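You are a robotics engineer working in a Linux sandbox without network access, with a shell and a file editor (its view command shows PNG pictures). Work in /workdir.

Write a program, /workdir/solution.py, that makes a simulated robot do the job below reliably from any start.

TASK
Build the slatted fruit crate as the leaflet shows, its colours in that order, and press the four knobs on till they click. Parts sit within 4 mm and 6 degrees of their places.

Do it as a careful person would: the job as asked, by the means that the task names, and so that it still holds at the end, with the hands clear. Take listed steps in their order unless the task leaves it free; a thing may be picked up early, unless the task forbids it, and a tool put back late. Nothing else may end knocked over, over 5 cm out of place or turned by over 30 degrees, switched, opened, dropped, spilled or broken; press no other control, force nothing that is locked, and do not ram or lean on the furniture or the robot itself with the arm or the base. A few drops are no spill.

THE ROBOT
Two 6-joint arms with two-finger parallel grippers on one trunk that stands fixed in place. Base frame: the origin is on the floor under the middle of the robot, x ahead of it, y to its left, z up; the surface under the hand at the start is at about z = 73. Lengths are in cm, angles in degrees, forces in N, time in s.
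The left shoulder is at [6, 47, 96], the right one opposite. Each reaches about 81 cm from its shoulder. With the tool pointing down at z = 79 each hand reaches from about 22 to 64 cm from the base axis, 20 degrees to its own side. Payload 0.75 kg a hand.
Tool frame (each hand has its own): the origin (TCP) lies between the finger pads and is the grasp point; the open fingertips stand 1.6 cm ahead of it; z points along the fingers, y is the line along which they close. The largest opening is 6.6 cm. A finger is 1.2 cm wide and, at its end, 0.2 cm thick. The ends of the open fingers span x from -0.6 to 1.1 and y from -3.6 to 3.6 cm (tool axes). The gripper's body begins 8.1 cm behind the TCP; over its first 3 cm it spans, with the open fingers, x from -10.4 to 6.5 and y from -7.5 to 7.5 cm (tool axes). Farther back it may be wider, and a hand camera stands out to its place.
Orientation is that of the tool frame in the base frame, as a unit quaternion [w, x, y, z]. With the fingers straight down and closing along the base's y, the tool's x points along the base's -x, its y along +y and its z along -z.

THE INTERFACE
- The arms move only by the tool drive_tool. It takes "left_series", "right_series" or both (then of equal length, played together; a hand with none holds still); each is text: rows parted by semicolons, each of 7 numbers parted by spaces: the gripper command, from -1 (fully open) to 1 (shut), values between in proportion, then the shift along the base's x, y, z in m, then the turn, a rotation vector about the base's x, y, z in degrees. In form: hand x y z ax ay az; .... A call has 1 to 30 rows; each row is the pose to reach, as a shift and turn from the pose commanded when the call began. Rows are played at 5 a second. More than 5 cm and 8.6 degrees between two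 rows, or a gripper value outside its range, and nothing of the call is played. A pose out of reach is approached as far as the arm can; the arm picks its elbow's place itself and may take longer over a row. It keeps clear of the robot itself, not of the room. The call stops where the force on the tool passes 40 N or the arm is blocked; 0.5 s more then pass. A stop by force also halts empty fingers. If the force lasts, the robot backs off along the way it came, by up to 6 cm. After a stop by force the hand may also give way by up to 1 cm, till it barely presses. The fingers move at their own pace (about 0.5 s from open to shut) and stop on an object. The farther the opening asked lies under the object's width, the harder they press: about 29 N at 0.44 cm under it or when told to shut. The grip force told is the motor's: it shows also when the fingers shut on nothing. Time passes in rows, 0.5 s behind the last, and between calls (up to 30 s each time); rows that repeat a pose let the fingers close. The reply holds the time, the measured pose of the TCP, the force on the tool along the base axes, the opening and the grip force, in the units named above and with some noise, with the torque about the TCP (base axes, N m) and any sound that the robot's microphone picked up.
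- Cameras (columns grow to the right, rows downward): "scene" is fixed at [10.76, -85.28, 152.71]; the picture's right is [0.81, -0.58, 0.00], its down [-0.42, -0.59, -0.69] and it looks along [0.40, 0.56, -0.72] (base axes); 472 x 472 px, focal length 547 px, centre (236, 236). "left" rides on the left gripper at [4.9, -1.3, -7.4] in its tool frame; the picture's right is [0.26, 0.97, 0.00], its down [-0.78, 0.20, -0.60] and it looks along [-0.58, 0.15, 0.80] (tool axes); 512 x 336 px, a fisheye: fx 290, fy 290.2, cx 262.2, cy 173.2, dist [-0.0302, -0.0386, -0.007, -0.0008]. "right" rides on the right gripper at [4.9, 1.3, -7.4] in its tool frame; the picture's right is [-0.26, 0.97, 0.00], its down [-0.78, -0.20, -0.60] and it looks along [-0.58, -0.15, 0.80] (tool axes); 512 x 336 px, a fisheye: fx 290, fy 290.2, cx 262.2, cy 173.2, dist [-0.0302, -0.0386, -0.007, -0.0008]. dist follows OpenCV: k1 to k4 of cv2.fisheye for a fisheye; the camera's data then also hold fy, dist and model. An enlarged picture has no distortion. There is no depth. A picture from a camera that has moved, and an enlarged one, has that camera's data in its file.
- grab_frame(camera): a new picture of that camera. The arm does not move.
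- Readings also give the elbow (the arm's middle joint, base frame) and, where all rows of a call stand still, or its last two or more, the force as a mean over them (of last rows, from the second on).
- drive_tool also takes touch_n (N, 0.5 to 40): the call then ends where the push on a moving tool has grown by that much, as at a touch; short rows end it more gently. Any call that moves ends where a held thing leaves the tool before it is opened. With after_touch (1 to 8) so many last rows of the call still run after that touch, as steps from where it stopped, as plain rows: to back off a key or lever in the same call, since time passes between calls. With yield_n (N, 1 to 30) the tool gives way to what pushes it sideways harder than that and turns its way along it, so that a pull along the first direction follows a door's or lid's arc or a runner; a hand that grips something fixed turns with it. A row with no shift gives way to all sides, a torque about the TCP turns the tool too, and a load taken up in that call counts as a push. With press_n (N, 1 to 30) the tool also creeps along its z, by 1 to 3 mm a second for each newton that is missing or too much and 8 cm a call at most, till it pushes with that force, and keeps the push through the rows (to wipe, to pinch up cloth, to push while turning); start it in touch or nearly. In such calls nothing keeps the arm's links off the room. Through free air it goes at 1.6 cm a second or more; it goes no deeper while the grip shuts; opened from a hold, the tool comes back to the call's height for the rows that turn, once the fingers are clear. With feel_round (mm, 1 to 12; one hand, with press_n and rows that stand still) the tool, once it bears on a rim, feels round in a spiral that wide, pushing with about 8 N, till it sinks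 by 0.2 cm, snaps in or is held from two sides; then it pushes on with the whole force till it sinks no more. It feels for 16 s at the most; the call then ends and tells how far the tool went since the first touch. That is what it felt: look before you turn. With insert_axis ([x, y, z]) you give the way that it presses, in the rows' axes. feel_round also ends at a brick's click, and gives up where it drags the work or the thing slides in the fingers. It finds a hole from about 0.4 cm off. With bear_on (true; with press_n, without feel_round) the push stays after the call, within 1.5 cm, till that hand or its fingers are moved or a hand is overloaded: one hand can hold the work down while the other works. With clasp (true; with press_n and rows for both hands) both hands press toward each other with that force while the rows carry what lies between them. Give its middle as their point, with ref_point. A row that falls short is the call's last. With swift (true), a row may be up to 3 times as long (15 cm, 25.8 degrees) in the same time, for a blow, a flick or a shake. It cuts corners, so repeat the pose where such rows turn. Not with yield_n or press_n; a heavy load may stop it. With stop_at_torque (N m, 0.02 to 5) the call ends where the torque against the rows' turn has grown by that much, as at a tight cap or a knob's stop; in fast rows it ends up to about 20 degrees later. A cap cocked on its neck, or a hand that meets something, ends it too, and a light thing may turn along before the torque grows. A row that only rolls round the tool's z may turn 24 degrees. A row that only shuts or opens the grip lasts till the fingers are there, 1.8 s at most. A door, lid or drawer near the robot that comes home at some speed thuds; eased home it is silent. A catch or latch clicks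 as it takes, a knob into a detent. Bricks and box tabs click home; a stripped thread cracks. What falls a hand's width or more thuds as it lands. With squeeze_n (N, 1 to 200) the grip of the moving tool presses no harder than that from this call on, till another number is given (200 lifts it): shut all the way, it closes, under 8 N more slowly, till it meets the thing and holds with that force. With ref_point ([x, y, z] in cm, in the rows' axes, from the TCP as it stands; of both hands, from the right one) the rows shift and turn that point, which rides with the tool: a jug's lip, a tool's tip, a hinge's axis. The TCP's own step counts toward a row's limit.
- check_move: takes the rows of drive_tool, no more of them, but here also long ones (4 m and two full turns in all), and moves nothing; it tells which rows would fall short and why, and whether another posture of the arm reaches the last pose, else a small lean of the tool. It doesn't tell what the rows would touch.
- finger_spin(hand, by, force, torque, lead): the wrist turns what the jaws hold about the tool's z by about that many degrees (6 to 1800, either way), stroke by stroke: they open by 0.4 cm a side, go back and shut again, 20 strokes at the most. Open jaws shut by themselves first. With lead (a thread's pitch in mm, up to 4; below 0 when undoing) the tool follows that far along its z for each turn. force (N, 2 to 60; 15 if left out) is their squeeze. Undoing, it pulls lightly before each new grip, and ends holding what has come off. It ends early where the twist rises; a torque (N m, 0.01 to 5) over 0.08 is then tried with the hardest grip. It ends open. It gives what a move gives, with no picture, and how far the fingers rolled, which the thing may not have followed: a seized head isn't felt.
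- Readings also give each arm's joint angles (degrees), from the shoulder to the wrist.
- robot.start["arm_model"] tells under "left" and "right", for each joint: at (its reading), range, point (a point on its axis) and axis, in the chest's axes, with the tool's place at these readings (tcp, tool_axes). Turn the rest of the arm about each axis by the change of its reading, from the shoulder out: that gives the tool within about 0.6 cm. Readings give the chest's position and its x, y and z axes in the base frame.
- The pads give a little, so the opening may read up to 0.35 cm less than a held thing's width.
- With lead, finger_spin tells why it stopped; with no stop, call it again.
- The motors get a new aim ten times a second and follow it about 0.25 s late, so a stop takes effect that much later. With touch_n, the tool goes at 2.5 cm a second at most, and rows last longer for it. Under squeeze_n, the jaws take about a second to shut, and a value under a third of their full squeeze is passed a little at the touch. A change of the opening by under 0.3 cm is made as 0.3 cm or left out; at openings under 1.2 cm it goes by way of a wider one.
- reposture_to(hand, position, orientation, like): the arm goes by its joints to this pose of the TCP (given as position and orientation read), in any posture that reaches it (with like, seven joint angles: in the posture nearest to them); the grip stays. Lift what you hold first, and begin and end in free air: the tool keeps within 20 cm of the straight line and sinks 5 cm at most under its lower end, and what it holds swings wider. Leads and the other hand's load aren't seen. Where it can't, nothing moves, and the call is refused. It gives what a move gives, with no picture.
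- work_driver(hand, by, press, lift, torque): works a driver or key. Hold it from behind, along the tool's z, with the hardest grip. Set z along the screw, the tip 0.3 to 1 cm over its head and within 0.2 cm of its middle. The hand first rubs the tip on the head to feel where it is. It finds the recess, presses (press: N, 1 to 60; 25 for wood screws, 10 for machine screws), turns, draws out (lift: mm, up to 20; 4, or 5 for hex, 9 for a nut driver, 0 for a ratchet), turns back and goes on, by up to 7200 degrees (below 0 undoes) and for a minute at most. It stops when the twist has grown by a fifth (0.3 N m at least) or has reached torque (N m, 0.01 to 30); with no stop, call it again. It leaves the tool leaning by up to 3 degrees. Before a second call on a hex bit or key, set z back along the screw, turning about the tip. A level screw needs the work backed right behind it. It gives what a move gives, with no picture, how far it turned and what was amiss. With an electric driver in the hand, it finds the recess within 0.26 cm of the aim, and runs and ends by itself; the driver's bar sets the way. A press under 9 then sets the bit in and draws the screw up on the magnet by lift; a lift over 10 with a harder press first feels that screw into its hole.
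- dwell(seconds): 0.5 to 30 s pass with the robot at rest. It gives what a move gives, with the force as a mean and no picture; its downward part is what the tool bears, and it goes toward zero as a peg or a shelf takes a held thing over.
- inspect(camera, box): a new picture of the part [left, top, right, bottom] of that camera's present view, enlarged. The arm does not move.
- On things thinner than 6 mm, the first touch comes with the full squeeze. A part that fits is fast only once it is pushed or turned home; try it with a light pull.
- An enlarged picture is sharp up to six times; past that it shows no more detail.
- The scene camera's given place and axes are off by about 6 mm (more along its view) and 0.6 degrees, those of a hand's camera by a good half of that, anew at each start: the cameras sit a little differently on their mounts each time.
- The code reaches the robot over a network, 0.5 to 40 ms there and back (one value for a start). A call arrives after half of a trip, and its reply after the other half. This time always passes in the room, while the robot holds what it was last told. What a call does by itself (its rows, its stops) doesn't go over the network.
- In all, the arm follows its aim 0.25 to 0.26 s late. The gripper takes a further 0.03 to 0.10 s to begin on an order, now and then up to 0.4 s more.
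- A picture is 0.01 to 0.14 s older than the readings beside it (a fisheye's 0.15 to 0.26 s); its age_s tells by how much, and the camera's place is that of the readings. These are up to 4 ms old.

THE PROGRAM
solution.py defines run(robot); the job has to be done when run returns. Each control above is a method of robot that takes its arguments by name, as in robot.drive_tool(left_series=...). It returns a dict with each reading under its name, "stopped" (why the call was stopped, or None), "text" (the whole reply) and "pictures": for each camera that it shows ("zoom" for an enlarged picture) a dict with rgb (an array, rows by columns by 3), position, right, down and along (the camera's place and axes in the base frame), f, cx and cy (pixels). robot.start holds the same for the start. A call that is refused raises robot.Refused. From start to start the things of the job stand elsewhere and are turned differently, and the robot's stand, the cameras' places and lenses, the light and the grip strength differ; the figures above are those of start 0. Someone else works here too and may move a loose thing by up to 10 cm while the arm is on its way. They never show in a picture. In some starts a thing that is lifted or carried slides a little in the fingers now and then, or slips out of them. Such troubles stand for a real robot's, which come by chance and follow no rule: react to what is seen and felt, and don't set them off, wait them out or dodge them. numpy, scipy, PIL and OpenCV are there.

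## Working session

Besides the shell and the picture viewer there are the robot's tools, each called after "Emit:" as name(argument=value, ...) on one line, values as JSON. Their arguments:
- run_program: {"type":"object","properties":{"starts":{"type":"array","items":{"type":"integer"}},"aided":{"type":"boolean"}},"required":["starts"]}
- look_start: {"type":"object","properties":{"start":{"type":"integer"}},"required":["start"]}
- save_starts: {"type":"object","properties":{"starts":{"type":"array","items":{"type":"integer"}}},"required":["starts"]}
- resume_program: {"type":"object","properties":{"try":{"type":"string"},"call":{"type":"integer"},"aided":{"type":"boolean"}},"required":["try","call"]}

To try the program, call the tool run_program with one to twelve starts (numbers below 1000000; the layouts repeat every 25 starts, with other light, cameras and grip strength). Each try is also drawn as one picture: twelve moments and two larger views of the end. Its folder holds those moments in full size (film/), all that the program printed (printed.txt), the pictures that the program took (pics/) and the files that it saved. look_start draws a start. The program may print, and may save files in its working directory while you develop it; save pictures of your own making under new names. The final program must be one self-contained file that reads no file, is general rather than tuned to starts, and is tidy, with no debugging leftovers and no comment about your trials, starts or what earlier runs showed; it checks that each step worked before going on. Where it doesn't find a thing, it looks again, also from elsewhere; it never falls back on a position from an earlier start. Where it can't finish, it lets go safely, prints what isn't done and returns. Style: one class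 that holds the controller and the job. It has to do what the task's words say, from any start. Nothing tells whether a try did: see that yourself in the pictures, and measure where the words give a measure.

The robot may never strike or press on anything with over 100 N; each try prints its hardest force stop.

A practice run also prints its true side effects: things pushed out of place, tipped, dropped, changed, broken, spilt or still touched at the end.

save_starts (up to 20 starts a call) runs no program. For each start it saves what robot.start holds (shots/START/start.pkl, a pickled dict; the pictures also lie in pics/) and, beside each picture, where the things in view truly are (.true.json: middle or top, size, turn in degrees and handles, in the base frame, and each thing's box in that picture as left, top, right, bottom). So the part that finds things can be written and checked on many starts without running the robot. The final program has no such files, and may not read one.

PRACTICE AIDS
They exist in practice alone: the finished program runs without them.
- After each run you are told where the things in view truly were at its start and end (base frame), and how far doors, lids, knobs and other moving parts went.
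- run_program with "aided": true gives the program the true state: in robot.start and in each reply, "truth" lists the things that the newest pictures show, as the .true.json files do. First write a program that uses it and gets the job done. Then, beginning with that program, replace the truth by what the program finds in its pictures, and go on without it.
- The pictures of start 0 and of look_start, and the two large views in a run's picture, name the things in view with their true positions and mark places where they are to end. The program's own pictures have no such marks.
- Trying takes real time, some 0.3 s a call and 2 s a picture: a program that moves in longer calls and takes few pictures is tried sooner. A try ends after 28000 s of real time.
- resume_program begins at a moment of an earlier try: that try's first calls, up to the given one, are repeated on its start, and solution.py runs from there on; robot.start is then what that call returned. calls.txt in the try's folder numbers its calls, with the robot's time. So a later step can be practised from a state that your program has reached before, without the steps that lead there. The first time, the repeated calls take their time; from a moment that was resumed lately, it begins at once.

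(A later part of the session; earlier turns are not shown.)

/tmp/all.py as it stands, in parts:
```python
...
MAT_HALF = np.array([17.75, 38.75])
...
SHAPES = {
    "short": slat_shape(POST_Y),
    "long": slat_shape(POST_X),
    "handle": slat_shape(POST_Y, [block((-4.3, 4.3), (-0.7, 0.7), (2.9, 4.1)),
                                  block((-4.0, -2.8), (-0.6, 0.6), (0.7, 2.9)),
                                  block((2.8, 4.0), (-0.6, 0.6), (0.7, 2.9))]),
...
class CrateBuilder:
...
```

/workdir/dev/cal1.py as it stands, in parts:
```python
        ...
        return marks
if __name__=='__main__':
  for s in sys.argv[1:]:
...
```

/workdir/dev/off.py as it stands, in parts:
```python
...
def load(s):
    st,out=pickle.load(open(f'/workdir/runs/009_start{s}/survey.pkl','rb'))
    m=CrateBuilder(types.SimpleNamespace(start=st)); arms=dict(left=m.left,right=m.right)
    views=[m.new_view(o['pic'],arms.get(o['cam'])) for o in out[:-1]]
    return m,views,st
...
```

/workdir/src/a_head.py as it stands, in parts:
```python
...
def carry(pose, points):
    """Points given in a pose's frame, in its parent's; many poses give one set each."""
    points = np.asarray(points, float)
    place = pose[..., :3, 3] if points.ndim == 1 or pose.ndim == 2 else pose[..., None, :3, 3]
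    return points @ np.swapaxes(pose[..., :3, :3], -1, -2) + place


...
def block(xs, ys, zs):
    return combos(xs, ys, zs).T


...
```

```bash
cd /workdir; cat src/b_arm.py src/t_motion.py; cat runs/009_start0/solution.py | tail -120
```

```text
class CrateBuilder:
    def __init__(self, robot):
        self.robot = robot
        self.now = robot.start
        self.left, self.right = self.new_arm("left"), self.new_arm("right")
        self.scene_error = np.eye(4)
        self.balance = {}
        self.parts, self.crate, self.site = [], None, None
        self.mat, self.table, self.leaflet = None, None, []

    # Arms

    def new_arm(self, hand):
        model = self.now["arm_model"][hand]
        point, tcp = np.array(model["point"]), np.array(model["tcp"])
        upper = point[3] - point[1]
        arm = Record(hand=hand, shoulder=point[1] + self.now["chest position"],
                     links=(length(upper), length(point[5] - point[3]), length(tcp - point[5])),
                     crook=np.arctan2(length(upper[:2]), upper[2]) - model["at"][1] * RAD,
                     limits=np.delete(model["range"], 2, 0) * RAD, errors=np.zeros(22), opening=OPEN, load=None,
                     aim=frame(DOWN, self.now[hand + "_position"]))
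        arm.mount = inverse(self.reading(arm)) @ self.camera_frame(self.now["pictures"][hand])
        return arm

    def reading(self, arm):
        w, x, y, z = self.now[arm.hand + "_orientation"]
        return frame(Rotation.from_quat([x, y, z, w]).as_matrix(), self.now[arm.hand + "_position"])

    @staticmethod
    def forward(arm, q):
        upper, fore, hand = arm.links
        base = about(2, q[..., 0])
        forearm = base @ about(1, q[..., 1] + q[..., 2])
        tool = forearm @ about(2, q[..., 3]) @ about(1, q[..., 4]) @ about(2, q[..., 5])
        elbow = arm.shoulder + upper * (base @ about(1, q[..., 1] + arm.crook))[..., 2]
        return frame(tool, elbow + fore * forearm[..., 2] + hand * tool[..., 2])

    @staticmethod
    def joints(arm, pose):
        upper, fore, hand = arm.links
        wrist = pose[..., :3, 3] - hand * pose[..., :3, 2] - arm.shoulder
        bend = np.arccos(np.clip((length(wrist) ** 2 - upper ** 2 - fore ** 2) / (2 * upper * fore), -1, 1))
        swing = np.arctan2(wrist[..., 1], wrist[..., 0])
        lean = np.arctan2(length(wrist[..., :2]), wrist[..., 2])
        lean = lean - np.arctan2(fore * np.sin(bend), upper + fore * np.cos(bend))
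        rest = np.swapaxes(about(2, swing) @ about(1, lean + bend), -1, -2) @ pose[..., :3, :3]
        return np.stack([swing, lean - arm.crook, bend + arm.crook, np.arctan2(rest[..., 1, 2], rest[..., 0, 2]),
                         np.arccos(np.clip(rest[..., 2, 2], -1, 1)),
                         np.arctan2(rest[..., 2, 1], -rest[..., 2, 0])], -1)

    @staticmethod
    def joint_errors(arm, q, errors):
        """How far the joints truly are from their readings: an offset each, and sag under the arm's weight."""
        forearm = about(1, q[..., 1] + q[..., 2])
        wrist = forearm @ about(2, q[..., 3])
        tool = (wrist @ about(1, q[..., 4]))[..., 2]
        lever = np.cross(UP, tool)
        elbow = 3.7 * forearm[..., 0, 2] + 0.8 * tool[..., 0]
        loads = np.stack([0 * elbow, elbow + 6.7 * np.sin(q[..., 1] + arm.crook) - 5, elbow - 3,
                          (lever * forearm[..., 2]).sum(-1), (lever * wrist[..., 1]).sum(-1), 0 * elbow], -1)
        return errors[:6] + loads * np.r_[0, errors[18:22], 0]

    def true_tool(self, arm, q, errors=None):
        errors = arm.errors if errors is None else errors
        base = shifted(frame(turn(errors[15:18])), errors[12:15] + arm.shoulder) @ frame(place=-arm.shoulder)
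        return base @ self.forward(arm, q + self.joint_errors(arm, q, errors))

    def true_joints(self, arm, pose):
        """The joint readings at which the tool truly has this pose."""
        base = shifted(frame(turn(arm.errors[15:18])), arm.errors[12:15] + arm.shoulder) @ frame(place=-arm.shoulder)
        q = self.joints(arm, inverse(base) @ pose)
        return q - self.joint_errors(arm, q - arm.errors[:6], arm.errors)

    def tool(self, arm):
        return self.true_tool(arm, self.joints(arm, self.reading(arm)))

class Motion:
    def __init__(self, robot):
        self.robot = robot
        self.now = robot.start
        self.arms = {hand: self.new_arm(hand) for hand in ("left", "right")}

    def new_arm(self, hand):
        model = self.now["arm_model"][hand]
        point, tcp = np.array(model["point"]), np.array(model["tcp"])
        upper = point[3] - point[1]
        arm = Record(
            hand=hand, shoulder=point[1] + self.now["chest position"],
            links=(length(upper), length(point[5] - point[3]), length(tcp - point[5])),
            crook=np.arctan2(length(upper[:2]), upper[2]) - model["at"][1] * RAD,
            limits=np.delete(model["range"], 2, 0) * RAD, errors=np.zeros(22), opening=6.6,
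            lead=np.outer([-1, 1], [0.25, 0.7, 0.3, 0.2, 0.2, 0.3]) * RAD)
        arm.aim = frame(DOWN, self.now[hand + "_position"])
        arm.mount = inverse(self.reading(arm)) @ self.camera_frame(self.now["pictures"][hand])
        return arm

    @staticmethod
    def camera_frame(picture):
        axes = np.array([picture["right"], picture["down"], picture["along"]]).T
        return frame(turn(turn_of(axes)), picture["position"])

    def reading(self, arm):
        w, x, y, z = self.now[arm.hand + "_orientation"]
        return frame(Rotation.from_quat([x, y, z, w]).as_matrix(), self.now[arm.hand + "_position"])

    @staticmethod
    def forward(arm, q):
        upper, fore, hand = arm.links
        base = about(2, q[..., 0])
        forearm = base @ about(1, q[..., 1] + q[..., 2])
        tool = forearm @ about(2, q[..., 3]) @ about(1, q[..., 4]) @ about(2, q[..., 5])
        elbow = arm.shoulder + upper * (base @ about(1, q[..., 1] + arm.crook))[..., 2]
        return frame(tool, elbow + fore * forearm[..., 2] + hand * tool[..., 2])

    @staticmethod
    def joints(arm, pose):
        upper, fore, hand = arm.links
        wrist = pose[..., :3, 3] - hand * pose[..., :3, 2] - arm.shoulder
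        bend = np.arccos(np.clip((length(wrist) ** 2 - upper ** 2 - fore ** 2) / (2 * upper * fore), -1, 1))
        swing = np.arctan2(wrist[..., 1], wrist[..., 0])
        lean = np.arctan2(length(wrist[..., :2]), wrist[..., 2])
        lean = lean - np.arctan2(fore * np.sin(bend), upper + fore * np.cos(bend))
        rest = np.swapaxes(about(2, swing) @ about(1, lean + bend), -1, -2) @ pose[..., :3, :3]
        return np.stack([swing, lean - arm.crook, bend + arm.crook, np.arctan2(rest[..., 1, 2], rest[..., 0, 2]),
                         np.arccos(np.clip(rest[..., 2, 2], -1, 1)),
                         np.arctan2(rest[..., 2, 1], -rest[..., 2, 0])], -1)

    def play(self, arm, poses, **options):
        for first in range(0, len(poses), 30):
            batch = np.array(poses[first:first + 30])
            rows = np.column_stack([np.full(len(batch), 1 - arm.opening / 3.3), (batch[:, :3, 3] - arm.aim[:3, 3]) / 100,
                                    turn_of(batch[:, :3, :3] @ arm.aim[:3, :3].T) / RAD])
            series = ";".join(" ".join(f"{value:.5f}" for value in row) for row in rows)
            self.now = self.robot.drive_tool(**{arm.hand + "_series": series}, **options)
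            arm.aim = batch[-1]
            if self.now["stopped"]:
                arm.aim = self.reading(arm)
                return False
        return True
import sys,pickle
exec(open('/workdir/src/a_head.py').read()); exec(open('/workdir/src/t_motion.py').read())
np.set_printoptions(precision=2,suppress=True,linewidth=200)
VIEWS={'right':[(30,-30,102,0,10,0),(28,-10,102,0,0,0),(42,-12,99,15,-12,0),(40,-22,98,85,0,0),(45,-18,97,165,0,0),(48,-42,99,140,0,0),(42,-60,98,75,0,-15),
 (44,-52,99,0,-10,0),(30,-52,100,0,10,0),(44,-30,95,0,0,18),(42,-34,98,-85,0,0),(38,-10,98,-85,-15,0),(32,-28,93,-20,0,-18),(46,-38,93,-130,0,0)],
 'left':[(28,14,102,0,5,0),(40,12,98,-15,-12,0),(42,30,98,-85,0,0),(47,20,97,-165,0,0),(38,8,98,85,-15,0),(42,24,95,0,0,18),(32,18,93,10,0,-18),(36,14,99,-80,-15,0),(45,28,94,130,0,0)]}
def run(robot):
    m=Motion(robot); out=[]
    def to(a,G,hold=1):
        q0=m.joints(a,a.aim); qc=m.joints(a,G)
        P=m.forward(a,q0+(qc-q0)*np.linspace(0,1,21)[:,None])
        n=int(np.ceil(20*max(length(np.diff(P[:,:3,3],axis=0)).max()/4.5,length(turn_of(P[1:,:3,:3]@np.swapaxes(P[:-1,:3,:3],1,2))).max()/(8.2*RAD))))
        m.play(a,[m.forward(a,q0+(qc-q0)*i/n) for i in range(1,n+1)]+[m.forward(a,qc)]*hold)
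        if m.now['stopped']: print(m.now['stopped'])
    def park(a): to(a,frame(about(2,(-20 if a.hand=='left' else 20)*RAD)@DOWN,[26,40 if a.hand=='left' else -40,110]))
    park(m.arms['left'])
    for i in range(3):
        for j in range(3):
            r=robot.inspect(camera='scene',box=[157*i,157*j,157*i+157,157*j+157]); out.append(dict(cam='scene',pic=r['pictures']['zoom']))
    for h in ('right','left'):
        a=m.arms[h]
        for x,y,z,yaw,pitch,roll in VIEWS[h]:
            G=frame(about(2,yaw*RAD)@about(1,pitch*RAD)@about(0,roll*RAD)@DOWN,[x,y,z]); to(a,G)
            r=robot.grab_frame(camera=h); out.append(dict(cam=h,pic=r['pictures'][h],now={k:v for k,v in m.now.items() if k not in('pictures','truth')},truth=r.get('truth'),aim=G))
        park(a)
    r=robot.grab_frame(camera='scene'); out.append(dict(cam='scene',pic=r['pictures']['scene'],truth=r.get('truth')))
    print(m.now['time'])
    pickle.dump((robot.start,out),open('survey.pkl','wb'))
```

```bash
cd /workdir; cat src/d_see.py
```

```text
    # Cameras

    @staticmethod
    def camera_frame(picture):
        axes = np.array([picture["right"], picture["down"], picture["along"]]).T
        return frame(turn(turn_of(axes)), picture["position"])

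    def new_view(self, picture, arm, whole=None):
        """A picture with its camera's true pose; an enlarged one of a hand's camera refers to the whole one."""
        view = Record(rgb=picture["rgb"], arm=arm, camera=arm.hand if arm else "scene", dist=picture.get("dist"),
                      given=self.camera_frame(picture), centre=np.array([picture["cx"], picture["cy"]]),
                      focal=np.array([picture["f"], picture.get("fy") or picture["f"]]), masks=np.zeros((0, 6, 4)))
        if arm:
            view.q = whole.q if whole else self.joints(arm, view.given @ inverse(arm.mount))
            view.zoom = inverse(whole.given) @ view.given if whole else np.eye(4)
            view.opening = self.now[arm.hand + "_opening"]
        self.locate(view)
        return view

    def locate(self, view):
        if view.arm is None:
            view.pose = self.scene_error @ view.given
            return
        view.tool = self.true_tool(view.arm, view.q)
        view.pose = view.tool @ view.arm.mount @ step_frame(view.arm.errors[6:12]) @ view.zoom
        view.masks = np.array([planes_of(points) for points in fingers(view.opening, view.opening)])
        view.masks[..., 3] -= 0.08
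        view.masks = view.masks @ inverse(view.tool)

    def colours(self, view, points):
        """The white-balanced colours at rows of points, and whether the picture holds them."""
        spots = pixels(view, points).astype(np.float32)
        within = ((spots > 1) & (spots < np.array(view.rgb.shape[1::-1]) - 2)).all(-1)
        if view.dist is not None:
            within &= length((spots - view.centre) / view.focal) < 0.88
        colours = cv2.remap(view.rgb.astype(np.float32), spots, None, cv2.INTER_LINEAR)
        return colours * self.balance.get(view.camera, 1), within

    def balance_white(self, views):
        points = np.dstack([GRID[66:132:2, 110:320:2], np.full((33, 105), MAT)])
        self.balance = {}
        for camera in {view.camera for view in views}:
            seen = [self.colours(view, points) for view in views if view.camera == camera]
            colours = np.vstack([colours[within] for colours, within in seen])
            bright = colours[colours.min(1) >= np.percentile(colours.min(1), 75)]
            white = np.median(bright[bright.max(1) <= max(250, np.percentile(bright.max(1), 20))], 0)
            self.balance[camera] = (white.mean() / white).astype(np.float32)

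    @staticmethod
    def find_holes(view):
        """The sight lines to dark spots in coloured surroundings that have the size of a slat's hole."""
        value = cv2.GaussianBlur(view.rgb.max(2).astype(np.float32), (0, 0), 0.6)
        around = cv2.morphologyEx(value, cv2.MORPH_CLOSE, cv2.getStructuringElement(cv2.MORPH_ELLIPSE, (21, 21)))
        dark = (around - value) / (around + 10)
        _, label, stats, _ = cv2.connectedComponentsWithStats(np.uint8(dark > 0.42))
        found = []
        for number, (x, y, w, h, area) in enumerate(stats):
            margin = min(x, y, value.shape[1] - x - w, value.shape[0] - y - h)
            if area < max(7, 0.5 * w * h) or max(w, h) > 21 or margin < 4:
                continue
            box = np.s_[y - 3:y + h + 3, x - 3:x + w + 3]
            near = cv2.dilate(np.uint8(label[box] == number), np.ones((3, 3)))
            ring = view.rgb[box][cv2.dilate(near, np.ones((3, 3))) > near].astype(float)
            if np.percentile(ring.min(1) / (ring.max(1) + 1), 70) > 0.75 or np.percentile(ring.max(1), 15) < 50:
                continue
            moments = cv2.moments(np.clip((dark[box] - 0.2) / 0.4, 0, 1) * near)
            spot = np.array([moments["m10"], moments["m01"]]) / moments["m00"] + [x - 3, y - 3]
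            place = on_level(view.pose, rays(view, spot), MAT + THICK)
            size = np.pi * abs(np.linalg.det(pixels(view, place + 0.48 * np.eye(3)[:2]) - spot))
            if 0.35 * size < area < 1.9 * size and 15 < place[0] < 80 and -75 < place[1] < 50:
                found.append(spot)
        return rays(view, np.reshape(found, (-1, 2)))

    @staticmethod
    def find_fingertips(views):
        """The sight lines to the upper corners of the open fingers, which are all that stays dark in every view."""
        brightest = np.max([view.rgb.max(2) for view in views], 0).astype(np.float32)
        dark = cv2.resize(brightest, None, fx=4, fy=4, interpolation=cv2.INTER_CUBIC) < 135
        _, label = cv2.connectedComponents(np.uint8(dark))
        corners = []
        for side in (-1, 1):
            u, v = np.int32(4 * pixels(views[0], carry(views[0].tool, [0.6, side * 3.5, 0.5])))
            spots = np.argwhere(label == label[v, u])[:, ::-1]
            corners.append((spots[(spots @ [-0.6 * side, -0.8]).argmax()] - 1.5) / 4)
        return rays(views[0], np.array(corners))

    def calibrate(self, views):
        """Adjusts both arms' errors, the cameras' mounts and the holes' places till all views agree on the holes."""
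        groups = [[view for view in views if view.camera == camera] for camera in ("right", "left", "scene")]
        views, arms = sum(groups, []), (self.right, self.left)
        holes = [self.find_holes(view) for view in views]
        marks = np.zeros((0, 3))
        for view, sights in zip(views, holes):
            for place in on_level(view.pose, sights, MAT + THICK) if view.arm is None else []:
                if length(marks - place).min(initial=9) > 1:
                    marks = np.vstack([marks, place])
        if len(marks) < 6:
            raise Setback("too few holes in the scene camera's view")
        nudges = turn(combos(range(-7, 8), range(-7, 8), range(-6, 7, 2)).T * RAD)
        poses = [view.pose for view in views]
        for k, (view, sights) in enumerate(zip(views, holes)):
            if view.arm and len(sights):
                miss = 1 - (sights @ np.swapaxes(nudges, 1, 2) @ unit(carry(inverse(view.pose), marks)).T).max(2)
                poses[k] = view.pose @ frame(nudges[np.exp(-miss / RAD ** 2).sum(1).argmax()])
        usual = np.r_[np.array([1, 1, 1, 2, 2, 2]) * RAD, [0.4] * 3, [0.6 * RAD] * 3, [0.5] * 3, [0.2 * RAD] * 3,
                      np.array([0.15, 0.15, 0.6, 0.6]) * RAD]
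        usual = np.r_[usual, usual, [0.8] * 3, [0.7 * RAD] * 3]
        readings = [np.array([view.q for view in group]) for group in groups[:2]]
        fixed = np.array([view.given for view in groups[2]])
        tips = np.array([self.find_fingertips(group) for group in groups[:2]])

        def cameras(errors):
            hands = [self.true_tool(arm, q, own) @ arm.mount @ step_frame(own[6:12])
                     for arm, q, own in zip(arms, readings, (errors[:22], errors[22:44]))]
            return np.concatenate(hands + [fixed[0] @ step_frame(errors[44:]) @ inverse(fixed[0]) @ fixed])

        def misfit(unknown):
            pose, places = cameras(unknown[:50] * usual)[seen_in], unknown[50:].reshape(-1, 3)
            way = unit(np.einsum("nji,nj->ni", pose[:, :3, :3], places[mark] - pose[:, :3, 3]))
            level = (places[:, 2] - np.median(places[:, 2])) * (3 if stage > 1 else 0.1)
            corners = [unit(carry(inverse(arm.mount @ step_frame((unknown[:50] * usual)[first:first + 6])), TIP_CORNERS))
                       for arm, first in zip(arms, (6, 28))]
            return np.r_[((way - sight) * sharpness).ravel(), 0.15 * unknown[:50], level, 60 * (corners - tips).ravel()]

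        found = np.zeros(50)
        for stage, (gate, scale) in enumerate(((1.5, 2), (1.0, 1), (0.7, 0.4), (0.35, 0.3))):
            matches = []
            for k, sights in enumerate(holes):
                for ray in sights if stage or len(sights) > 4 or views[k].arm is None else []:
                    off = length(np.cross(carry(inverse(poses[k]), marks), ray))
                    if off.min() < gate:
                        matches.append((k, off.argmin(), *ray))
                    elif stage == 2 and off.min() > 2:
                        matches.append((k, len(marks), *ray))
                        marks = np.vstack([marks, on_level(poses[k], ray, MAT + THICK)])
            matches = np.array(matches)
            kept = np.bincount(matches[:, 1].astype(int), minlength=len(marks)) >= 3
            if kept.sum() < 6:
                raise Setback("the cameras do not agree on the holes")
            matches, marks = matches[kept[matches[:, 1].astype(int)]], marks[kept]
            seen_in, mark = matches[:, 0].astype(int), (np.cumsum(kept) - 1)[matches[:, 1].astype(int)]
            sight, sharpness = matches[:, 2:], np.array([min(view.focal[0], 900) for view in views])[seen_in, None]
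            result = least_squares(misfit, np.r_[found, marks.ravel()], loss="cauchy" if stage else "soft_l1",
                                   f_scale=scale, max_nfev=25, ftol=1e-4)
            found, marks = result.x[:50], result.x[50:].reshape(-1, 3)
            poses = cameras(found * usual)
        misses = length(result.fun[:3 * len(mark)].reshape(-1, 3))
        for arm in arms:
            own = misses[[views[k].arm is arm for k in seen_in]]
            self.note("calibration", arm.hand, len(own), np.median(own), np.percentile(own, 90))
            if (own < 1.5).sum() < 25:
                raise Setback(f"the {arm.hand} arm's views do not agree on the holes")
        errors = found * usual
        lift = MAT + THICK - np.median(marks[:, 2])
        errors[[14, 36]] += lift
        self.right.errors, self.left.errors = errors[:22], errors[22:44]
        self.scene_error = shifted(poses[-1], lift * UP) @ inverse(fixed[-1])
        for view in views:
            self.locate(view)

    # Fitting shapes to pictures

    def solids(self, without=()):
        """The planes of all known things' pieces, with the colour of each piece."""
        things = [thing for thing in self.parts + [self.crate]
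                  if thing is not None and not any(thing is other for other in without)]
        planes = [SHAPES[thing.kind].planes @ inverse(thing.pose) for thing in things]
        colours = [thing.colour for thing, own in zip(things, planes) for _ in own]
        return np.concatenate(planes + [np.zeros((0, 6, 4))]), np.array(colours, str)

    def edge_shifts(self, part, pose, view, reach, others):
        """Seeks the part's visible edges within reach of where the pose puts them."""
        shape, eye = SHAPES[part.kind], view.pose[:3, 3]
        place, along, one, other, outside = np.swapaxes(shape.edges @ pose[:3, :3].T, 0, 1)
        place = place + pose[:3, 3]
        sight = unit(place - eye)
        facing = np.stack([(one * sight).sum(1), (other * sight).sum(1)])
        outline = (facing[0] < 0) != (facing[1] < 0)
        crease = (facing.max(0) < -0.15) & ((one * other).sum(1) < 0.6)
        across = unit(np.cross(along, sight))
        across *= np.sign((across * outside).sum(1))[:, None]
        usable = np.flatnonzero((outline | crease) & (length(np.cross(along, sight)) > 0.2))
        place, across, outline = place[usable], across[usable], outline[usable]
        own = shape.planes @ inverse(pose)
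        beside = place + 0.12 * across * outline[:, None]
        own_entry, foreign = entry(own, eye, beside), entry(np.concatenate([others[0], view.masks]), eye, beside)
        alike = np.r_[others[1] == part.colour, np.zeros(len(view.masks), bool)]
        own_entry[np.arange(len(usable)), shape.owners[usable]] = np.inf
        usable = ~(foreign < np.where(alike, np.inf, 1)).any(1) & (own_entry.min(1) > np.where(outline, 9e9, 0.97))
        place, across, outline = place[usable], across[usable], outline[usable]
        if not len(place):
            return None
        scale = length(pixels(view, place + 0.01 * across) - pixels(view, place)) / 0.01 + 1e-6
        step = np.maximum(0.7 / scale, reach / 9)
        colours, within = self.colours(view, place[:, None] + np.arange(-12, 13)[:, None] * (across * step[:, None])[:, None])
        like = likeness(colours, part.colour)
        inner, outer = (like[:, 0:19] + like[:, 1:20]) / 2, (like[:, 5:24] + like[:, 6:25]) / 2
        slope = length(colours[:, 4:23] - colours[:, 2:21])
        contrast = inner * np.where(outline[:, None], 1 - 0.85 * outer, outer)
        score = slope * contrast * np.exp(-(np.arange(-9, 10) * step[:, None] / (reach + 1 / scale[:, None])) ** 2)
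        rows, best = np.arange(len(place)), np.clip(score.argmax(1), 1, 17)
        around = np.stack([slope[rows, best + k] for k in (-1, 0, 1)])
        bend = np.minimum(around[0] - 2 * around[1] + around[2], -1e-3)
        shift = (best - 9 + np.clip(0.5 * (around[0] - around[2]) / bend, -1, 1)) * step
        strength = np.clip((score[rows, best] - 4) / 16, 0, 1)
        keep = within[:, 8:17].all(1) & within[rows, best + 1] & within[rows, best + 5]
        return Record(place=place[keep], across=across[keep], shift=shift[keep], scale=scale[keep],
                      strength=strength[keep], outline=outline[keep])

    def fit(self, part, views, pose, doubt, reaches, noise=0.03):
        """Moves a part's shape onto its edges in the views, starting from a pose with this doubt (cm, degrees,
        in its own axes). Returns the pose, the share of its outline that agrees, and how much of it was in view."""
        others = self.solids(without=[part])
        near = gap(others[0], pose[:3, 3]) < 30
        others, prior = (others[0][near], others[1][near]), pose
        stiffness = np.diag(1 / (np.array(doubt) * [1, 1, 1, RAD, RAD, RAD]) ** 2)
        for reach in reaches:
            found = [self.edge_shifts(part, pose, view, reach, others) for view in views]
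            found = [edges for edges in found if edges and len(edges.place)]
            if not found:
                return prior, 0.0, 0
            place, across, shift, scale, strength, outline = (
                np.concatenate([getattr(edges, name) for edges in found])
                for name in ("place", "across", "shift", "scale", "strength", "outline"))
            share = np.concatenate([np.full(len(edges.place), min(1, 30 / len(edges.place))) for edges in found])
            normal, lever = across @ pose[:3, :3], carry(inverse(pose), place)
            rows, step = np.c_[normal, np.cross(lever, normal)], np.zeros(6)
            spread, drift = np.hypot(0.5 / scale, noise), step_of(inverse(prior) @ pose)
            for blur in (reach / 2, reach / 4, reach / 8, reach / 8):
                weight = strength * share / spread ** 2 / (1 + ((rows @ step - shift) / np.hypot(spread, blur)) ** 2) ** 2
                step = np.linalg.solve(rows.T * weight @ rows + stiffness, rows.T * weight @ shift - stiffness @ drift)
            pose = pose @ step_frame(step)
        agrees = strength * np.exp(-((rows @ step - shift) / (2 * spread)) ** 2)
        weight = outline * np.minimum(scale, 15)
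        return pose, float(agrees @ weight / (weight.sum() + 1e-9)), int(outline.sum())

    # The map of the table

    def top_view(self, views):
        """For each colour, the share of the views that show it in each cell just over the mat."""
        points = np.dstack([GRID, np.full(GRID.shape[:2], MAT + 0.25)])
        total = np.full(GRID.shape[:2], 1e-3, np.float32)
        shares = {name: 0 * total for name in list(HUES) + ["white"]}
        for view in views:
            colours, within = self.colours(view, points)
            way = points[within] - view.pose[:3, 3]
            colours, brightest = colours[within], colours[within].max(1)
            weight = np.minimum(view.focal[0] / length(way), 10) * unit(way)[:, 2] ** 2
            weight *= (brightest > 75) | (brightest - colours.min(1) > 22)
            weight *= entry(view.masks, view.pose[:3, 3], points[within]).min(1, initial=9) > 1
            total[within] += weight
            for name in HUES:
                shares[name][within] += weight * likeness(colours, name)
            shares["white"][within] += weight * (colours.min(1) > 0.86 * brightest)
        return {name: share / total for name, share in shares.items()}

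    @staticmethod
    def footprint(centre, yaw, half, cells=GRID):
        local = (cells - centre) @ about(2, yaw)[:2, :2]
        return np.clip((half - abs(local)) / CELL + 0.5, 0, 1).prod(-1).astype(np.float32)

    def match(self, share, half, yaws, rim=1.0):
        """For each cell, how well a rectangle there covers a share map while its rim does not, and at which yaw."""
        span = np.arange(-int((length(half) + rim) / CELL) - 1, int((length(half) + rim) / CELL) + 2) * CELL
        cells, scores = np.stack(np.meshgrid(span, span, indexing="ij"), -1), []
        for yaw in yaws:
            body, wider = (self.footprint(0, yaw, size, cells) for size in (half, half + rim))
            kernel = body / body.sum() - 0.5 * (wider - body) / (wider - body).sum()
            scores.append(cv2.filter2D(share, -1, kernel, borderType=cv2.BORDER_CONSTANT))
        return np.max(scores, 0), yaws[np.argmax(scores, 0)]

    def cover(self, thing, margin, pose=None):
        """The cells under a thing and within the margin round it."""
        pose = thing.pose if pose is None else pose
        flat = carry(pose, SHAPES[thing.kind].corners)[:, :2] @ about(2, yaw_of(pose))[:2, :2]
        centre = about(2, yaw_of(pose))[:2, :2] @ (flat.min(0) + flat.max(0)) / 2
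        return self.footprint(centre, yaw_of(pose), np.ptp(flat, axis=0) / 2 + margin) > 0.5

    def ground(self, places):
        on_mat = (abs((places[..., :2] - self.mat[:2, 3]) @ self.mat[:2, :2]) < MAT_HALF).all(-1)
        return np.where(on_mat, MAT, TABLE)

    def map_furniture(self, shares):
        scores, yaws = self.match(shares["white"] - shares["table"], MAT_HALF, np.arange(-12, 12.1, 0.5) * RAD, 3)
        centre, yaw = GRID.reshape(-1, 2)[scores.argmax()], yaws.flat[scores.argmax()]
        if scores.max() < 0.4:
            raise Setback("the mat is not in view")
        self.mat = frame(about(2, yaw), [*centre, MAT])
        top = np.maximum(shares["table"], self.footprint(centre, yaw, MAT_HALF + 0.5))
        self.table = cv2.morphologyEx(np.uint8(top > 0.5), cv2.MORPH_OPEN, np.ones((3, 3)))

    def map_leaflet(self):
        """Whatever hides the table behind the mat and is no part stands as a wall."""
        local = (GRID - self.mat[:2, 3]) @ self.mat[:2, :2]
        hidden = (self.table == 0) & (local[..., 0] > MAT_HALF[0]) & (abs(local[..., 1]) < MAT_HALF[1])
        for thing in self.parts + [self.crate]:
            hidden &= ~self.cover(thing, 1.5)
        hidden = cv2.morphologyEx(np.uint8(hidden), cv2.MORPH_OPEN, np.ones((9, 9)))
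        count, label, stats, _ = cv2.connectedComponentsWithStats(hidden)
        if count > 1:
            outline = cv2.convexHull(GRID[label == 1 + stats[1:, 4].argmax()].astype(np.float32))[:, 0]
            sides = np.roll(outline, -1, 0) - outline
            front = (length(sides) * (abs(unit(sides)[:, 1]) > 0.8) * (outline[:, 0] + sides[:, 0] / 2 < outline[:, 0].mean())).argmax()
            wall = frame(about(2, wrap(np.arctan2(-sides[front, 0], sides[front, 1]), np.pi)))
            flat = outline @ wall[:2, :2]
            self.leaflet = [carry(wall, block((flat[:, 0].min(), flat[:, 0].min() + 20), (flat[:, 1].min(), flat[:, 1].max()), (TABLE, TABLE + 34)))]

    def recognise(self, part, centre, yaw, views):
        """Tries the ways in which a part can lie at this place and keeps the one that fits best."""
        flat = frame(about(2, yaw), [*centre, self.ground(centre)])
        if part.kind == "crate":
            guesses, doubt = [flat], (1, 1, 0.1, 0.5, 0.5, 5)
        elif part.kind == "knob":
            guesses, doubt = [shifted(flat, 1.1 * UP)], (1, 1, 0.5, 1, 1, 1)
        else:
            ways = [(0, 0, 0.7), (30, 0, 0.9), (-30, 0, 0.9), (90, 0, 1.1)] if part.kind != "handle" else [
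                (0, 0, 0.7)] + [(side * 97, side * off, 1.2) for side in (-1, 1) for off in (0, 1.7, 3.2)]
            guesses = [flat @ frame(about(0, roll * RAD), [0, off, rise]) for roll, off, rise in ways]
            doubt = (1, 1, 0.5, 10, 3, 5)
        views = sorted(views, key=lambda view: -self.worth(view, flat[:3, 3]))[:10]
        part.quality = -1
        for guess in guesses:
            pose, quality, _ = self.fit(part, views, guess, doubt, (1.0, 0.6, 0.4, 0.25, 0.25), 0.05)
            if quality > part.quality + 0.04:
                part.pose, part.quality = pose, quality

    def worth(self, view, place):
        """How large a view shows a place; zero where it does not show it."""
        shown = self.colours(view, place[None, None])[1].all() and entry(view.masks, view.pose[:3, 3], place).min(initial=9) > 1
        return shown * view.focal[0] / length(place - view.pose[:3, 3])

    def detect(self, kind, colour, count, share, views):
        """The best so many things of a kind on the table; each is added to the known parts as it is found."""
        size = np.ptp(SHAPES[kind].corners, axis=0)[:2]
        scores, yaws = self.match(share, size / 2 - 0.2 * (kind == "knob"), np.arange(0, 1 if kind == "knob" else 180, 3) * RAD)
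        scores[~self.reachable_cells()] = 0
        found = []
        for _ in range(count + 7):
            if scores.max() < 0.25 or sum(part.quality > 0.5 for part in found) >= count:
                break
            centre, yaw = GRID.reshape(-1, 2)[scores.argmax()], yaws.flat[scores.argmax()]
            part = Record(kind=kind, colour=colour, state="loose")
            self.recognise(part, centre, yaw, views)
            self.note("seen", kind, colour, scores.max(), part.quality, part.pose[:3, 3])
            scores[length(GRID - centre) < 2] = 0
            if part.quality > 0.5:
                scores[self.cover(part, 0.7)] = 0
            found.append(part)
        kept = []
        for part in sorted(found, key=lambda part: -part.quality):
            own = self.cover(part, -0.3)
            if part.quality > 0.27 and not any((own & self.cover(other, -0.3)).sum() > 0.3 * own.sum() for other in kept):
                kept.append(part)
        return kept[:count]

    def reachable_cells(self):
        return np.min([length(GRID - arm.shoulder[:2]) for arm in (self.left, self.right)], 0) < 82

    def map_parts(self, shares, views):
        """Finds the crate and all parts that are neither built in nor held."""
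        self.parts, self.crate = [part for part in self.parts if part.state != "loose"], None
        crates = self.detect("crate", "wood", 1, shares["wood"], views)
        if not crates:
            raise Setback("the crate floor is not in view")
        self.crate = crates[0]
        needed = 2 * LEAFLET + 4 * [("knob", "red")]
        for kind, colour in dict.fromkeys(needed):
            count = needed.count((kind, colour)) - sum((part.kind, part.colour) == (kind, colour) for part in self.parts)
            if count:
                self.parts += self.detect(kind, colour, count, shares[colour] * ~self.cover(self.crate, 0.3), views)

    def note(self, *words):
        pass
```

```bash
cd /workdir; cat dev/off.py dev/per1.py dev/show.py dev/mont.py; ls runs/009_start0 runs/010_start5; cat runs/010_start5/solution.py
```

```text
import sys,pickle,types,time,glob
exec(compile(''.join(open(f).read() for f in sorted(glob.glob('/workdir/src/[a-p]_*.py'))),'/tmp/all.py','exec'))
open('/tmp/all.py','w').write(''.join(open(f).read() for f in sorted(glob.glob('/workdir/src/[a-p]_*.py'))))
np.set_printoptions(precision=2,suppress=True,linewidth=200)
def load(s):
    st,out=pickle.load(open(f'/workdir/runs/009_start{s}/survey.pkl','rb'))
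    m=CrateBuilder(types.SimpleNamespace(start=st)); arms=dict(left=m.left,right=m.right)
    views=[m.new_view(o['pic'],arms.get(o['cam'])) for o in out[:-1]]
    return m,views,st
def draw(m,view,things,z=2,poses=None):
    im=cv2.resize(view.rgb,None,fx=z,fy=z,interpolation=cv2.INTER_CUBIC)
    for i,p in enumerate(things):
        e=m.edge_shifts(p,p.pose if poses is None else poses[i],view,0.25,m.solids([p]))
        if e is None: continue
        for a,b,s,o in zip(pixels(view,e.place),pixels(view,e.place+e.across*e.shift[:,None]),e.strength,e.outline):
            cv2.circle(im,tuple(np.int32((a+.5)*z-.5)),1,(0,255,0) if o else (0,255,255),-1)
            if s>.3: cv2.circle(im,tuple(np.int32((b+.5)*z-.5)),0,(255,0,0),-1)
    return im
def truth_of(p,truth):
    nm={'crate':'crate floor','knob':'crate knob','handle':'handle slat','short':'short slat'}.get(p.kind,f'long {p.colour} slat')
    c=p.pose[:3,3]+p.pose[:3,2]*{'crate':6.6,'handle':1.7}.get(p.kind,0)
    T=[t for t in truth if t['name']==nm]
    if not T: return None,None
    t=min(T,key=lambda t:length(c-t['centre'])); return t,c-t['centre']
exec(open('/workdir/dev/off.py').read())
for s in sys.argv[1:]:
    m,views,st=load(s); t0=time.time(); notes=[]; m.note=lambda *w: notes.append(w); m.calibrate(views); m.balance_white(views); t1=time.time()
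    sh=m.top_view(views); m.map_furniture(sh); t2=time.time()
    m.map_parts(sh,views); m.map_leaflet(); t3=time.time()
    print('start',s,'t %.1f %.1f %.1f'%(t1-t0,t2-t1,t3-t2),np.array([n[2:] for n in notes[:2]]).ravel(),m.right.errors[6:9],m.left.errors[6:9],len(m.parts),len(notes)-2)
    D=[truth_of(p,st['truth']) for p in [m.crate]+m.parts]; mean=np.median([d for t,d in D],0)
    for p,(t,d) in zip([m.crate]+m.parts,D):
        tilt=np.degrees(np.arccos(p.pose[2,2])); dy=wrap(yaw_of(p.pose)/RAD-t['yaw'],180); q=round(p.quality,2)
        if p.kind=='knob': print('   knob',p.pose[:3,3],q,end=''); continue
        if t['tilt'] or abs(tilt-t['tilt'])>4 or length(d-mean)>.5 or q<.55 or p.kind=='crate': print('  ',p.kind,p.colour,d-mean,'dyaw %.1f tilt %.0f/%d'%(dy,tilt,t['tilt']),q)
    print(); del m.note; pickle.dump((m.__dict__|{'robot':None},views,st),open(f'/tmp/map{s}.pkl','wb'))
exec(open('/workdir/dev/off.py').read())
d,views,st=pickle.load(open(f'/tmp/map{sys.argv[1]}.pkl','rb')); m=CrateBuilder.__new__(CrateBuilder); m.__dict__=d
ims=[draw(m,views[int(i)],m.parts+[m.crate]) for i in sys.argv[2:]]
for im,i in zip(ims,sys.argv[2:]):
    v=views[int(i)]
    if v.arm:
        for f in fingers(v.opening,v.opening):
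            for a in range(8):
                for b in (1,2,4):
                    if not a&b: cv2.polylines(im,[np.int32(pixels(v,carry(v.tool,np.linspace(f[a],f[a|b],30)))*2)],False,(255,0,255))
cv2.imwrite('/tmp/m.png',np.vstack([np.hstack(ims[i:i+2]) for i in range(0,len(ims),2)])[...,::-1])
import sys,glob
from PIL import Image, ImageDraw
# usage: mont.py out cols cell files...
out=sys.argv[1]; cols=int(sys.argv[2]); cell=int(sys.argv[3]); fs=sys.argv[4:]
ims=[]
for f in fs:
    im=Image.open(f).convert('RGB'); s=cell/max(im.size); im=im.resize((int(im.width*s),int(im.height*s)),Image.LANCZOS)
    ImageDraw.Draw(im).text((2,2),f.split('/')[-1][:-4],fill=(255,255,0)); ims.append(im)
rows=[ims[i:i+cols] for i in range(0,len(ims),cols)]
hs=[max(i.height for i in r) for r in rows]
W=Image.new('RGB',(cell*cols,sum(hs))); y=0
for r,h in zip(rows,hs):
    for j,im in enumerate(r): W.paste(im,(j*cell,y))
    y+=h
W.save(out)
runs/009_start0:
calls.txt
film
film.png
pics
printed.txt
solution.py
survey.pkl

runs/010_start5:
calls.txt
film
film.png
log.pkl
pics
printed.txt
solution.py
import sys,pickle
exec(open('/workdir/src/a_head.py').read()); exec(open('/workdir/src/t_motion.py').read())
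np.set_printoptions(precision=2,suppress=True,linewidth=200)
def run(robot):
    m=Motion(robot); a=m.arms['right']; log=[]; L=m.arms['left']
    def q(): return m.joints(a,m.reading(a))
    def qc(): return m.joints(a,m.camera_frame(robot.grab_frame(camera='right')['pictures']['right'])@inverse(a.mount))
    def to(qc,hold=0,n=None,a=a):
        q0=m.joints(a,a.aim)
        P=m.forward(a,q0+(qc-q0)*np.linspace(0,1,21)[:,None])
        n=n or max(1,int(np.ceil(20*max(length(np.diff(P[:,:3,3],axis=0)).max()/4.5,length(turn_of(P[1:,:3,:3]@np.swapaxes(P[:-1,:3,:3],1,2))).max()/(8.2*RAD)))))
        m.play(a,[m.forward(a,q0+(qc-q0)*i/n) for i in range(1,n+1)]+[m.forward(a,qc)]*hold)
    def rec(tag): log.append((tag,m.now['time'],m.joints(a,a.aim),q(),m.now['right_ft_force'],m.now['right_torque'],m.now['right_position']))
    to(m.joints(L,frame(about(2,-20*RAD)@DOWN,[26,40,110])),a=L)
    for xy,yaw in (([36,-24],0),([48,-12],90)):
        G=frame(about(2,yaw*RAD)@DOWN,[*xy,93]); q0=m.joints(a,G)
        to(m.joints(a,shifted(G,[-8,-10,8]))); to(q0); rec('arrive')
        for i in range(3): log.append(('cam',0,q0,qc()))
        for t in (.5,.5,1,2,4): m.now=robot.dwell(seconds=t); rec('dwell')
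        for i in range(6): to(q0); rec('same')
        amp=np.array([1,2.2,1.2,1,1,1])*RAD
        for f in list(np.arange(.1,1.01,.1))+list(np.arange(.9,-1.01,-.1))+list(np.arange(-.8,.01,.2)):
            to(q0+amp*f); rec('loop')
        for i in range(2): to(q0); rec('same')
    pickle.dump(log,open('log.pkl','wb'))
```

View /workdir/start0/pics/000_scene.png

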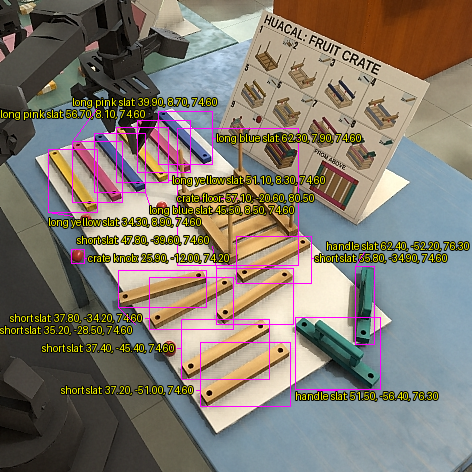

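```bash
cd /workdir; ls /tmp/map*.pkl; cat > dev/top.py <<'EOF'
exec(open('/workdir/dev/off.py').read())
COL=dict(wood=(200,160,90),blue=(60,60,220),yellow=(240,220,0),pink=(230,60,160),teal=(0,150,130),red=(230,0,0))
def topmap(m,k=5,title=''):
    im=np.full((int(78*k),int(134*k),3),40,np.uint8)
    P=lambda p: np.int32(np.stack([(52-np.asarray(p)[...,1])*k,(92-np.asarray(p)[...,0])*k],-1))
    t=cv2.resize(m.table[::-1,::-1],(im.shape[1],im.shape[0]),interpolation=cv2.INTER_NEAREST); im[t>0]=(110,140,170)
    cv2.fillConvexPoly(im,cv2.convexHull(P(carry(m.mat,block(*(np.array([-1,1])*h for h in MAT_HALF),[0])))),(235,235,235))
    for w in m.leaflet: cv2.polylines(im,[cv2.convexHull(P(w))],True,(255,0,0),1)
    for p in [m.crate]+m.parts: cv2.fillConvexPoly(im,cv2.convexHull(P(carry(p.pose,SHAPES[p.kind].corners))),COL[p.colour])
    for a in (m.left,m.right):
        for r in (50,57): cv2.circle(im,tuple(P(a.shoulder)),r*k,(0,0,0),1)
    cv2.putText(im,title,(5,20),0,.7,(255,255,255),2)
    return im
if __name__=='__main__':
    ims=[]
    for s in sys.argv[1:]:
        d,views,st=pickle.load(open(f'/tmp/map{s}.pkl','rb')); m=CrateBuilder.__new__(CrateBuilder); m.__dict__=d
        ims.append(topmap(m,title=s))
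    cv2.imwrite('/tmp/m.png',np.vstack([np.hstack(ims[i:i+2]) for i in range(0,len(ims),2)])[...,::-1])
EOF
OMP_NUM_THREADS=1 python dev/top.py 0 2 3 5 6 8 9 11
```

```text
/tmp/map0.pkl
/tmp/map11.pkl
/tmp/map2.pkl
/tmp/map3.pkl
/tmp/map5.pkl
/tmp/map6.pkl
/tmp/map8.pkl
/tmp/map9.pkl
```

View /tmp/m.png

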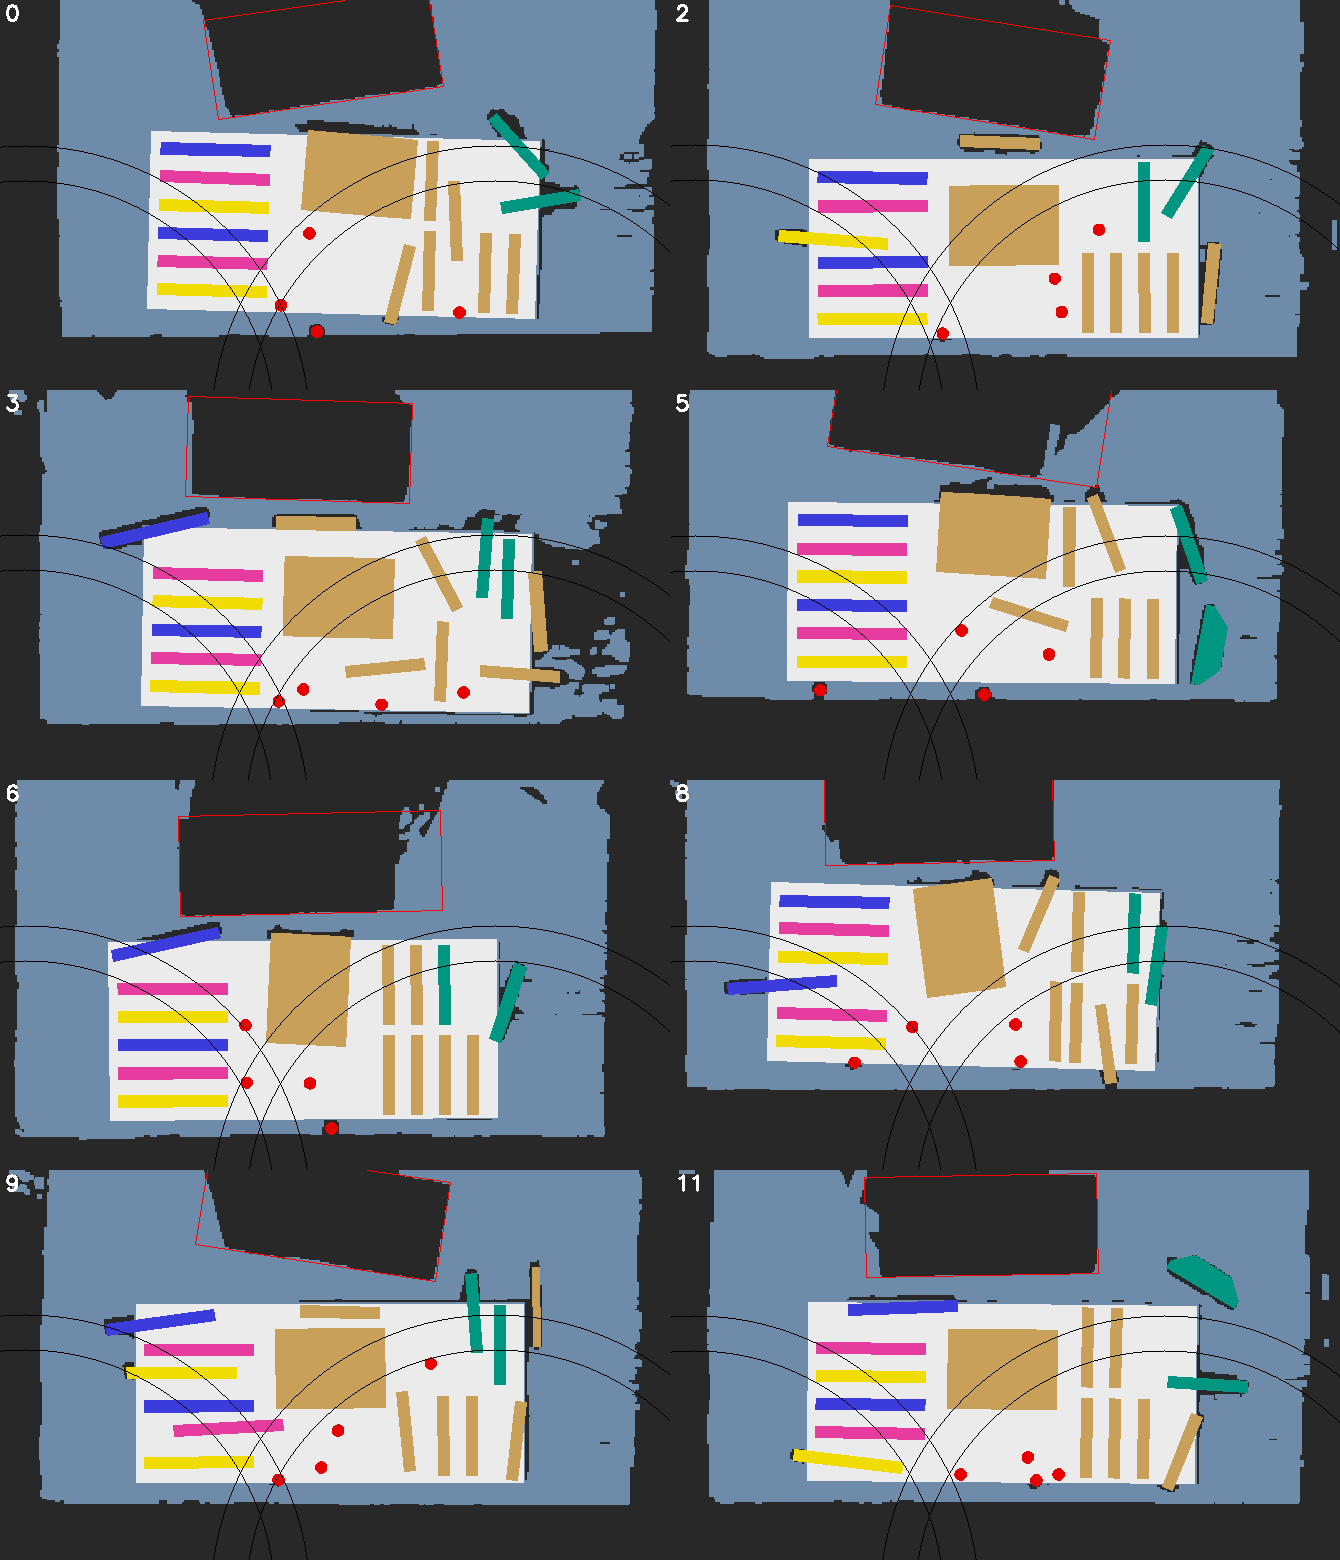

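```bash
cd /workdir; python dev/mont.py /tmp/m.png 2 700 runs/009_start0/pics/$(ls runs/009_start0/pics | grep scene.png | tail -1) runs/009_start2/pics/$(ls runs/009_start2/pics | grep scene.png | tail -1); ls runs/009_start0/pics | head -8; python - <<'EOF'
import pickle
st,out=pickle.load(open('/workdir/runs/009_start0/survey.pkl','rb'))
print([ (t['name'],t['size']) for t in st['truth']][:20]); print(out[10]['now'].keys()); print(out[10]['now']['text'])
EOF
```

```text
000_left.json
000_left.png
000_right.json
000_right.png
000_scene.json
000_scene.png
002_zoom.json
002_zoom.png
[('crate floor', [21.8, 15.8, 13.2]), ('short slat', [15.8, 2.2, 1.4]), ('short slat', [15.8, 2.2, 1.4]), ('long blue slat', [21.8, 2.2, 1.4]), ('long blue slat', [21.8, 2.2, 1.4]), ('short slat', [15.8, 2.2, 1.4]), ('short slat', [15.8, 2.2, 1.4]), ('long yellow slat', [21.8, 2.2, 1.4]), ('long yellow slat', [21.8, 2.2, 1.4]), ('short slat', [15.8, 2.2, 1.4]), ('short slat', [15.8, 2.2, 1.4]), ('long pink slat', [21.8, 2.2, 1.4]), ('long pink slat', [21.8, 2.2, 1.4]), ('handle slat', [15.8, 2.2, 4.8]), ('handle slat', [15.8, 2.2, 4.8]), ('crate knob', [2.3, 2.3, 2.2])]
dict_keys(['stopped', 'text', 'time', 'left_position', 'left_orientation', 'left_ft_force', 'left_torque', 'left_opening', 'left_finger_force', 'left_joint angles', 'left_elbow', 'right_position', 'right_orientation', 'right_ft_force', 'right_torque', 'right_opening', 'right_finger_force', 'right_joint angles', 'right_elbow', "right joints allow a turn about the tool's z of", 'chest position', 'chest axes'])
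time: 6.1
left_position: [26.08, 40.04, 110.56]
left_orientation: [-0.01, 0.174, 0.985, -0.003]
left_ft_force: [6.9, -3.2, 5.3]
left_torque: [0.12, 0.11, 0.03]
left_opening: 6.6
left_finger_force: 0.0
left_joint angles: [18.7, -26.3, 0.0, 106.7, 0.5, 100.7, -1.3]
left_elbow: [-1.51, 49.52, 125.49]
right_position: [27.78, -10.39, 102.12]
right_orientation: [-0.005, -0.002, 1.0, -0.004]
right_ft_force: [-6.1, -10.7, -3.7]
right_torque: [-0.22, 0.23, 0.06]
right_opening: 6.6
right_finger_force: 0.1
right_joint angles: [59.1, 13.8, 0.0, 79.3, 0.3, 87.7, 58.8]
right_elbow: [12.6, -35.9, 123.71]
right joints allow a turn about the tool's z of: [110.0, -230.0]
chest position: [0.0, -0.0, 95.99]
chest axes: [[1.0, 0.0, 0.0], [0.0, 1.0, 0.0], [0.0, 0.0, 1.0]]
```

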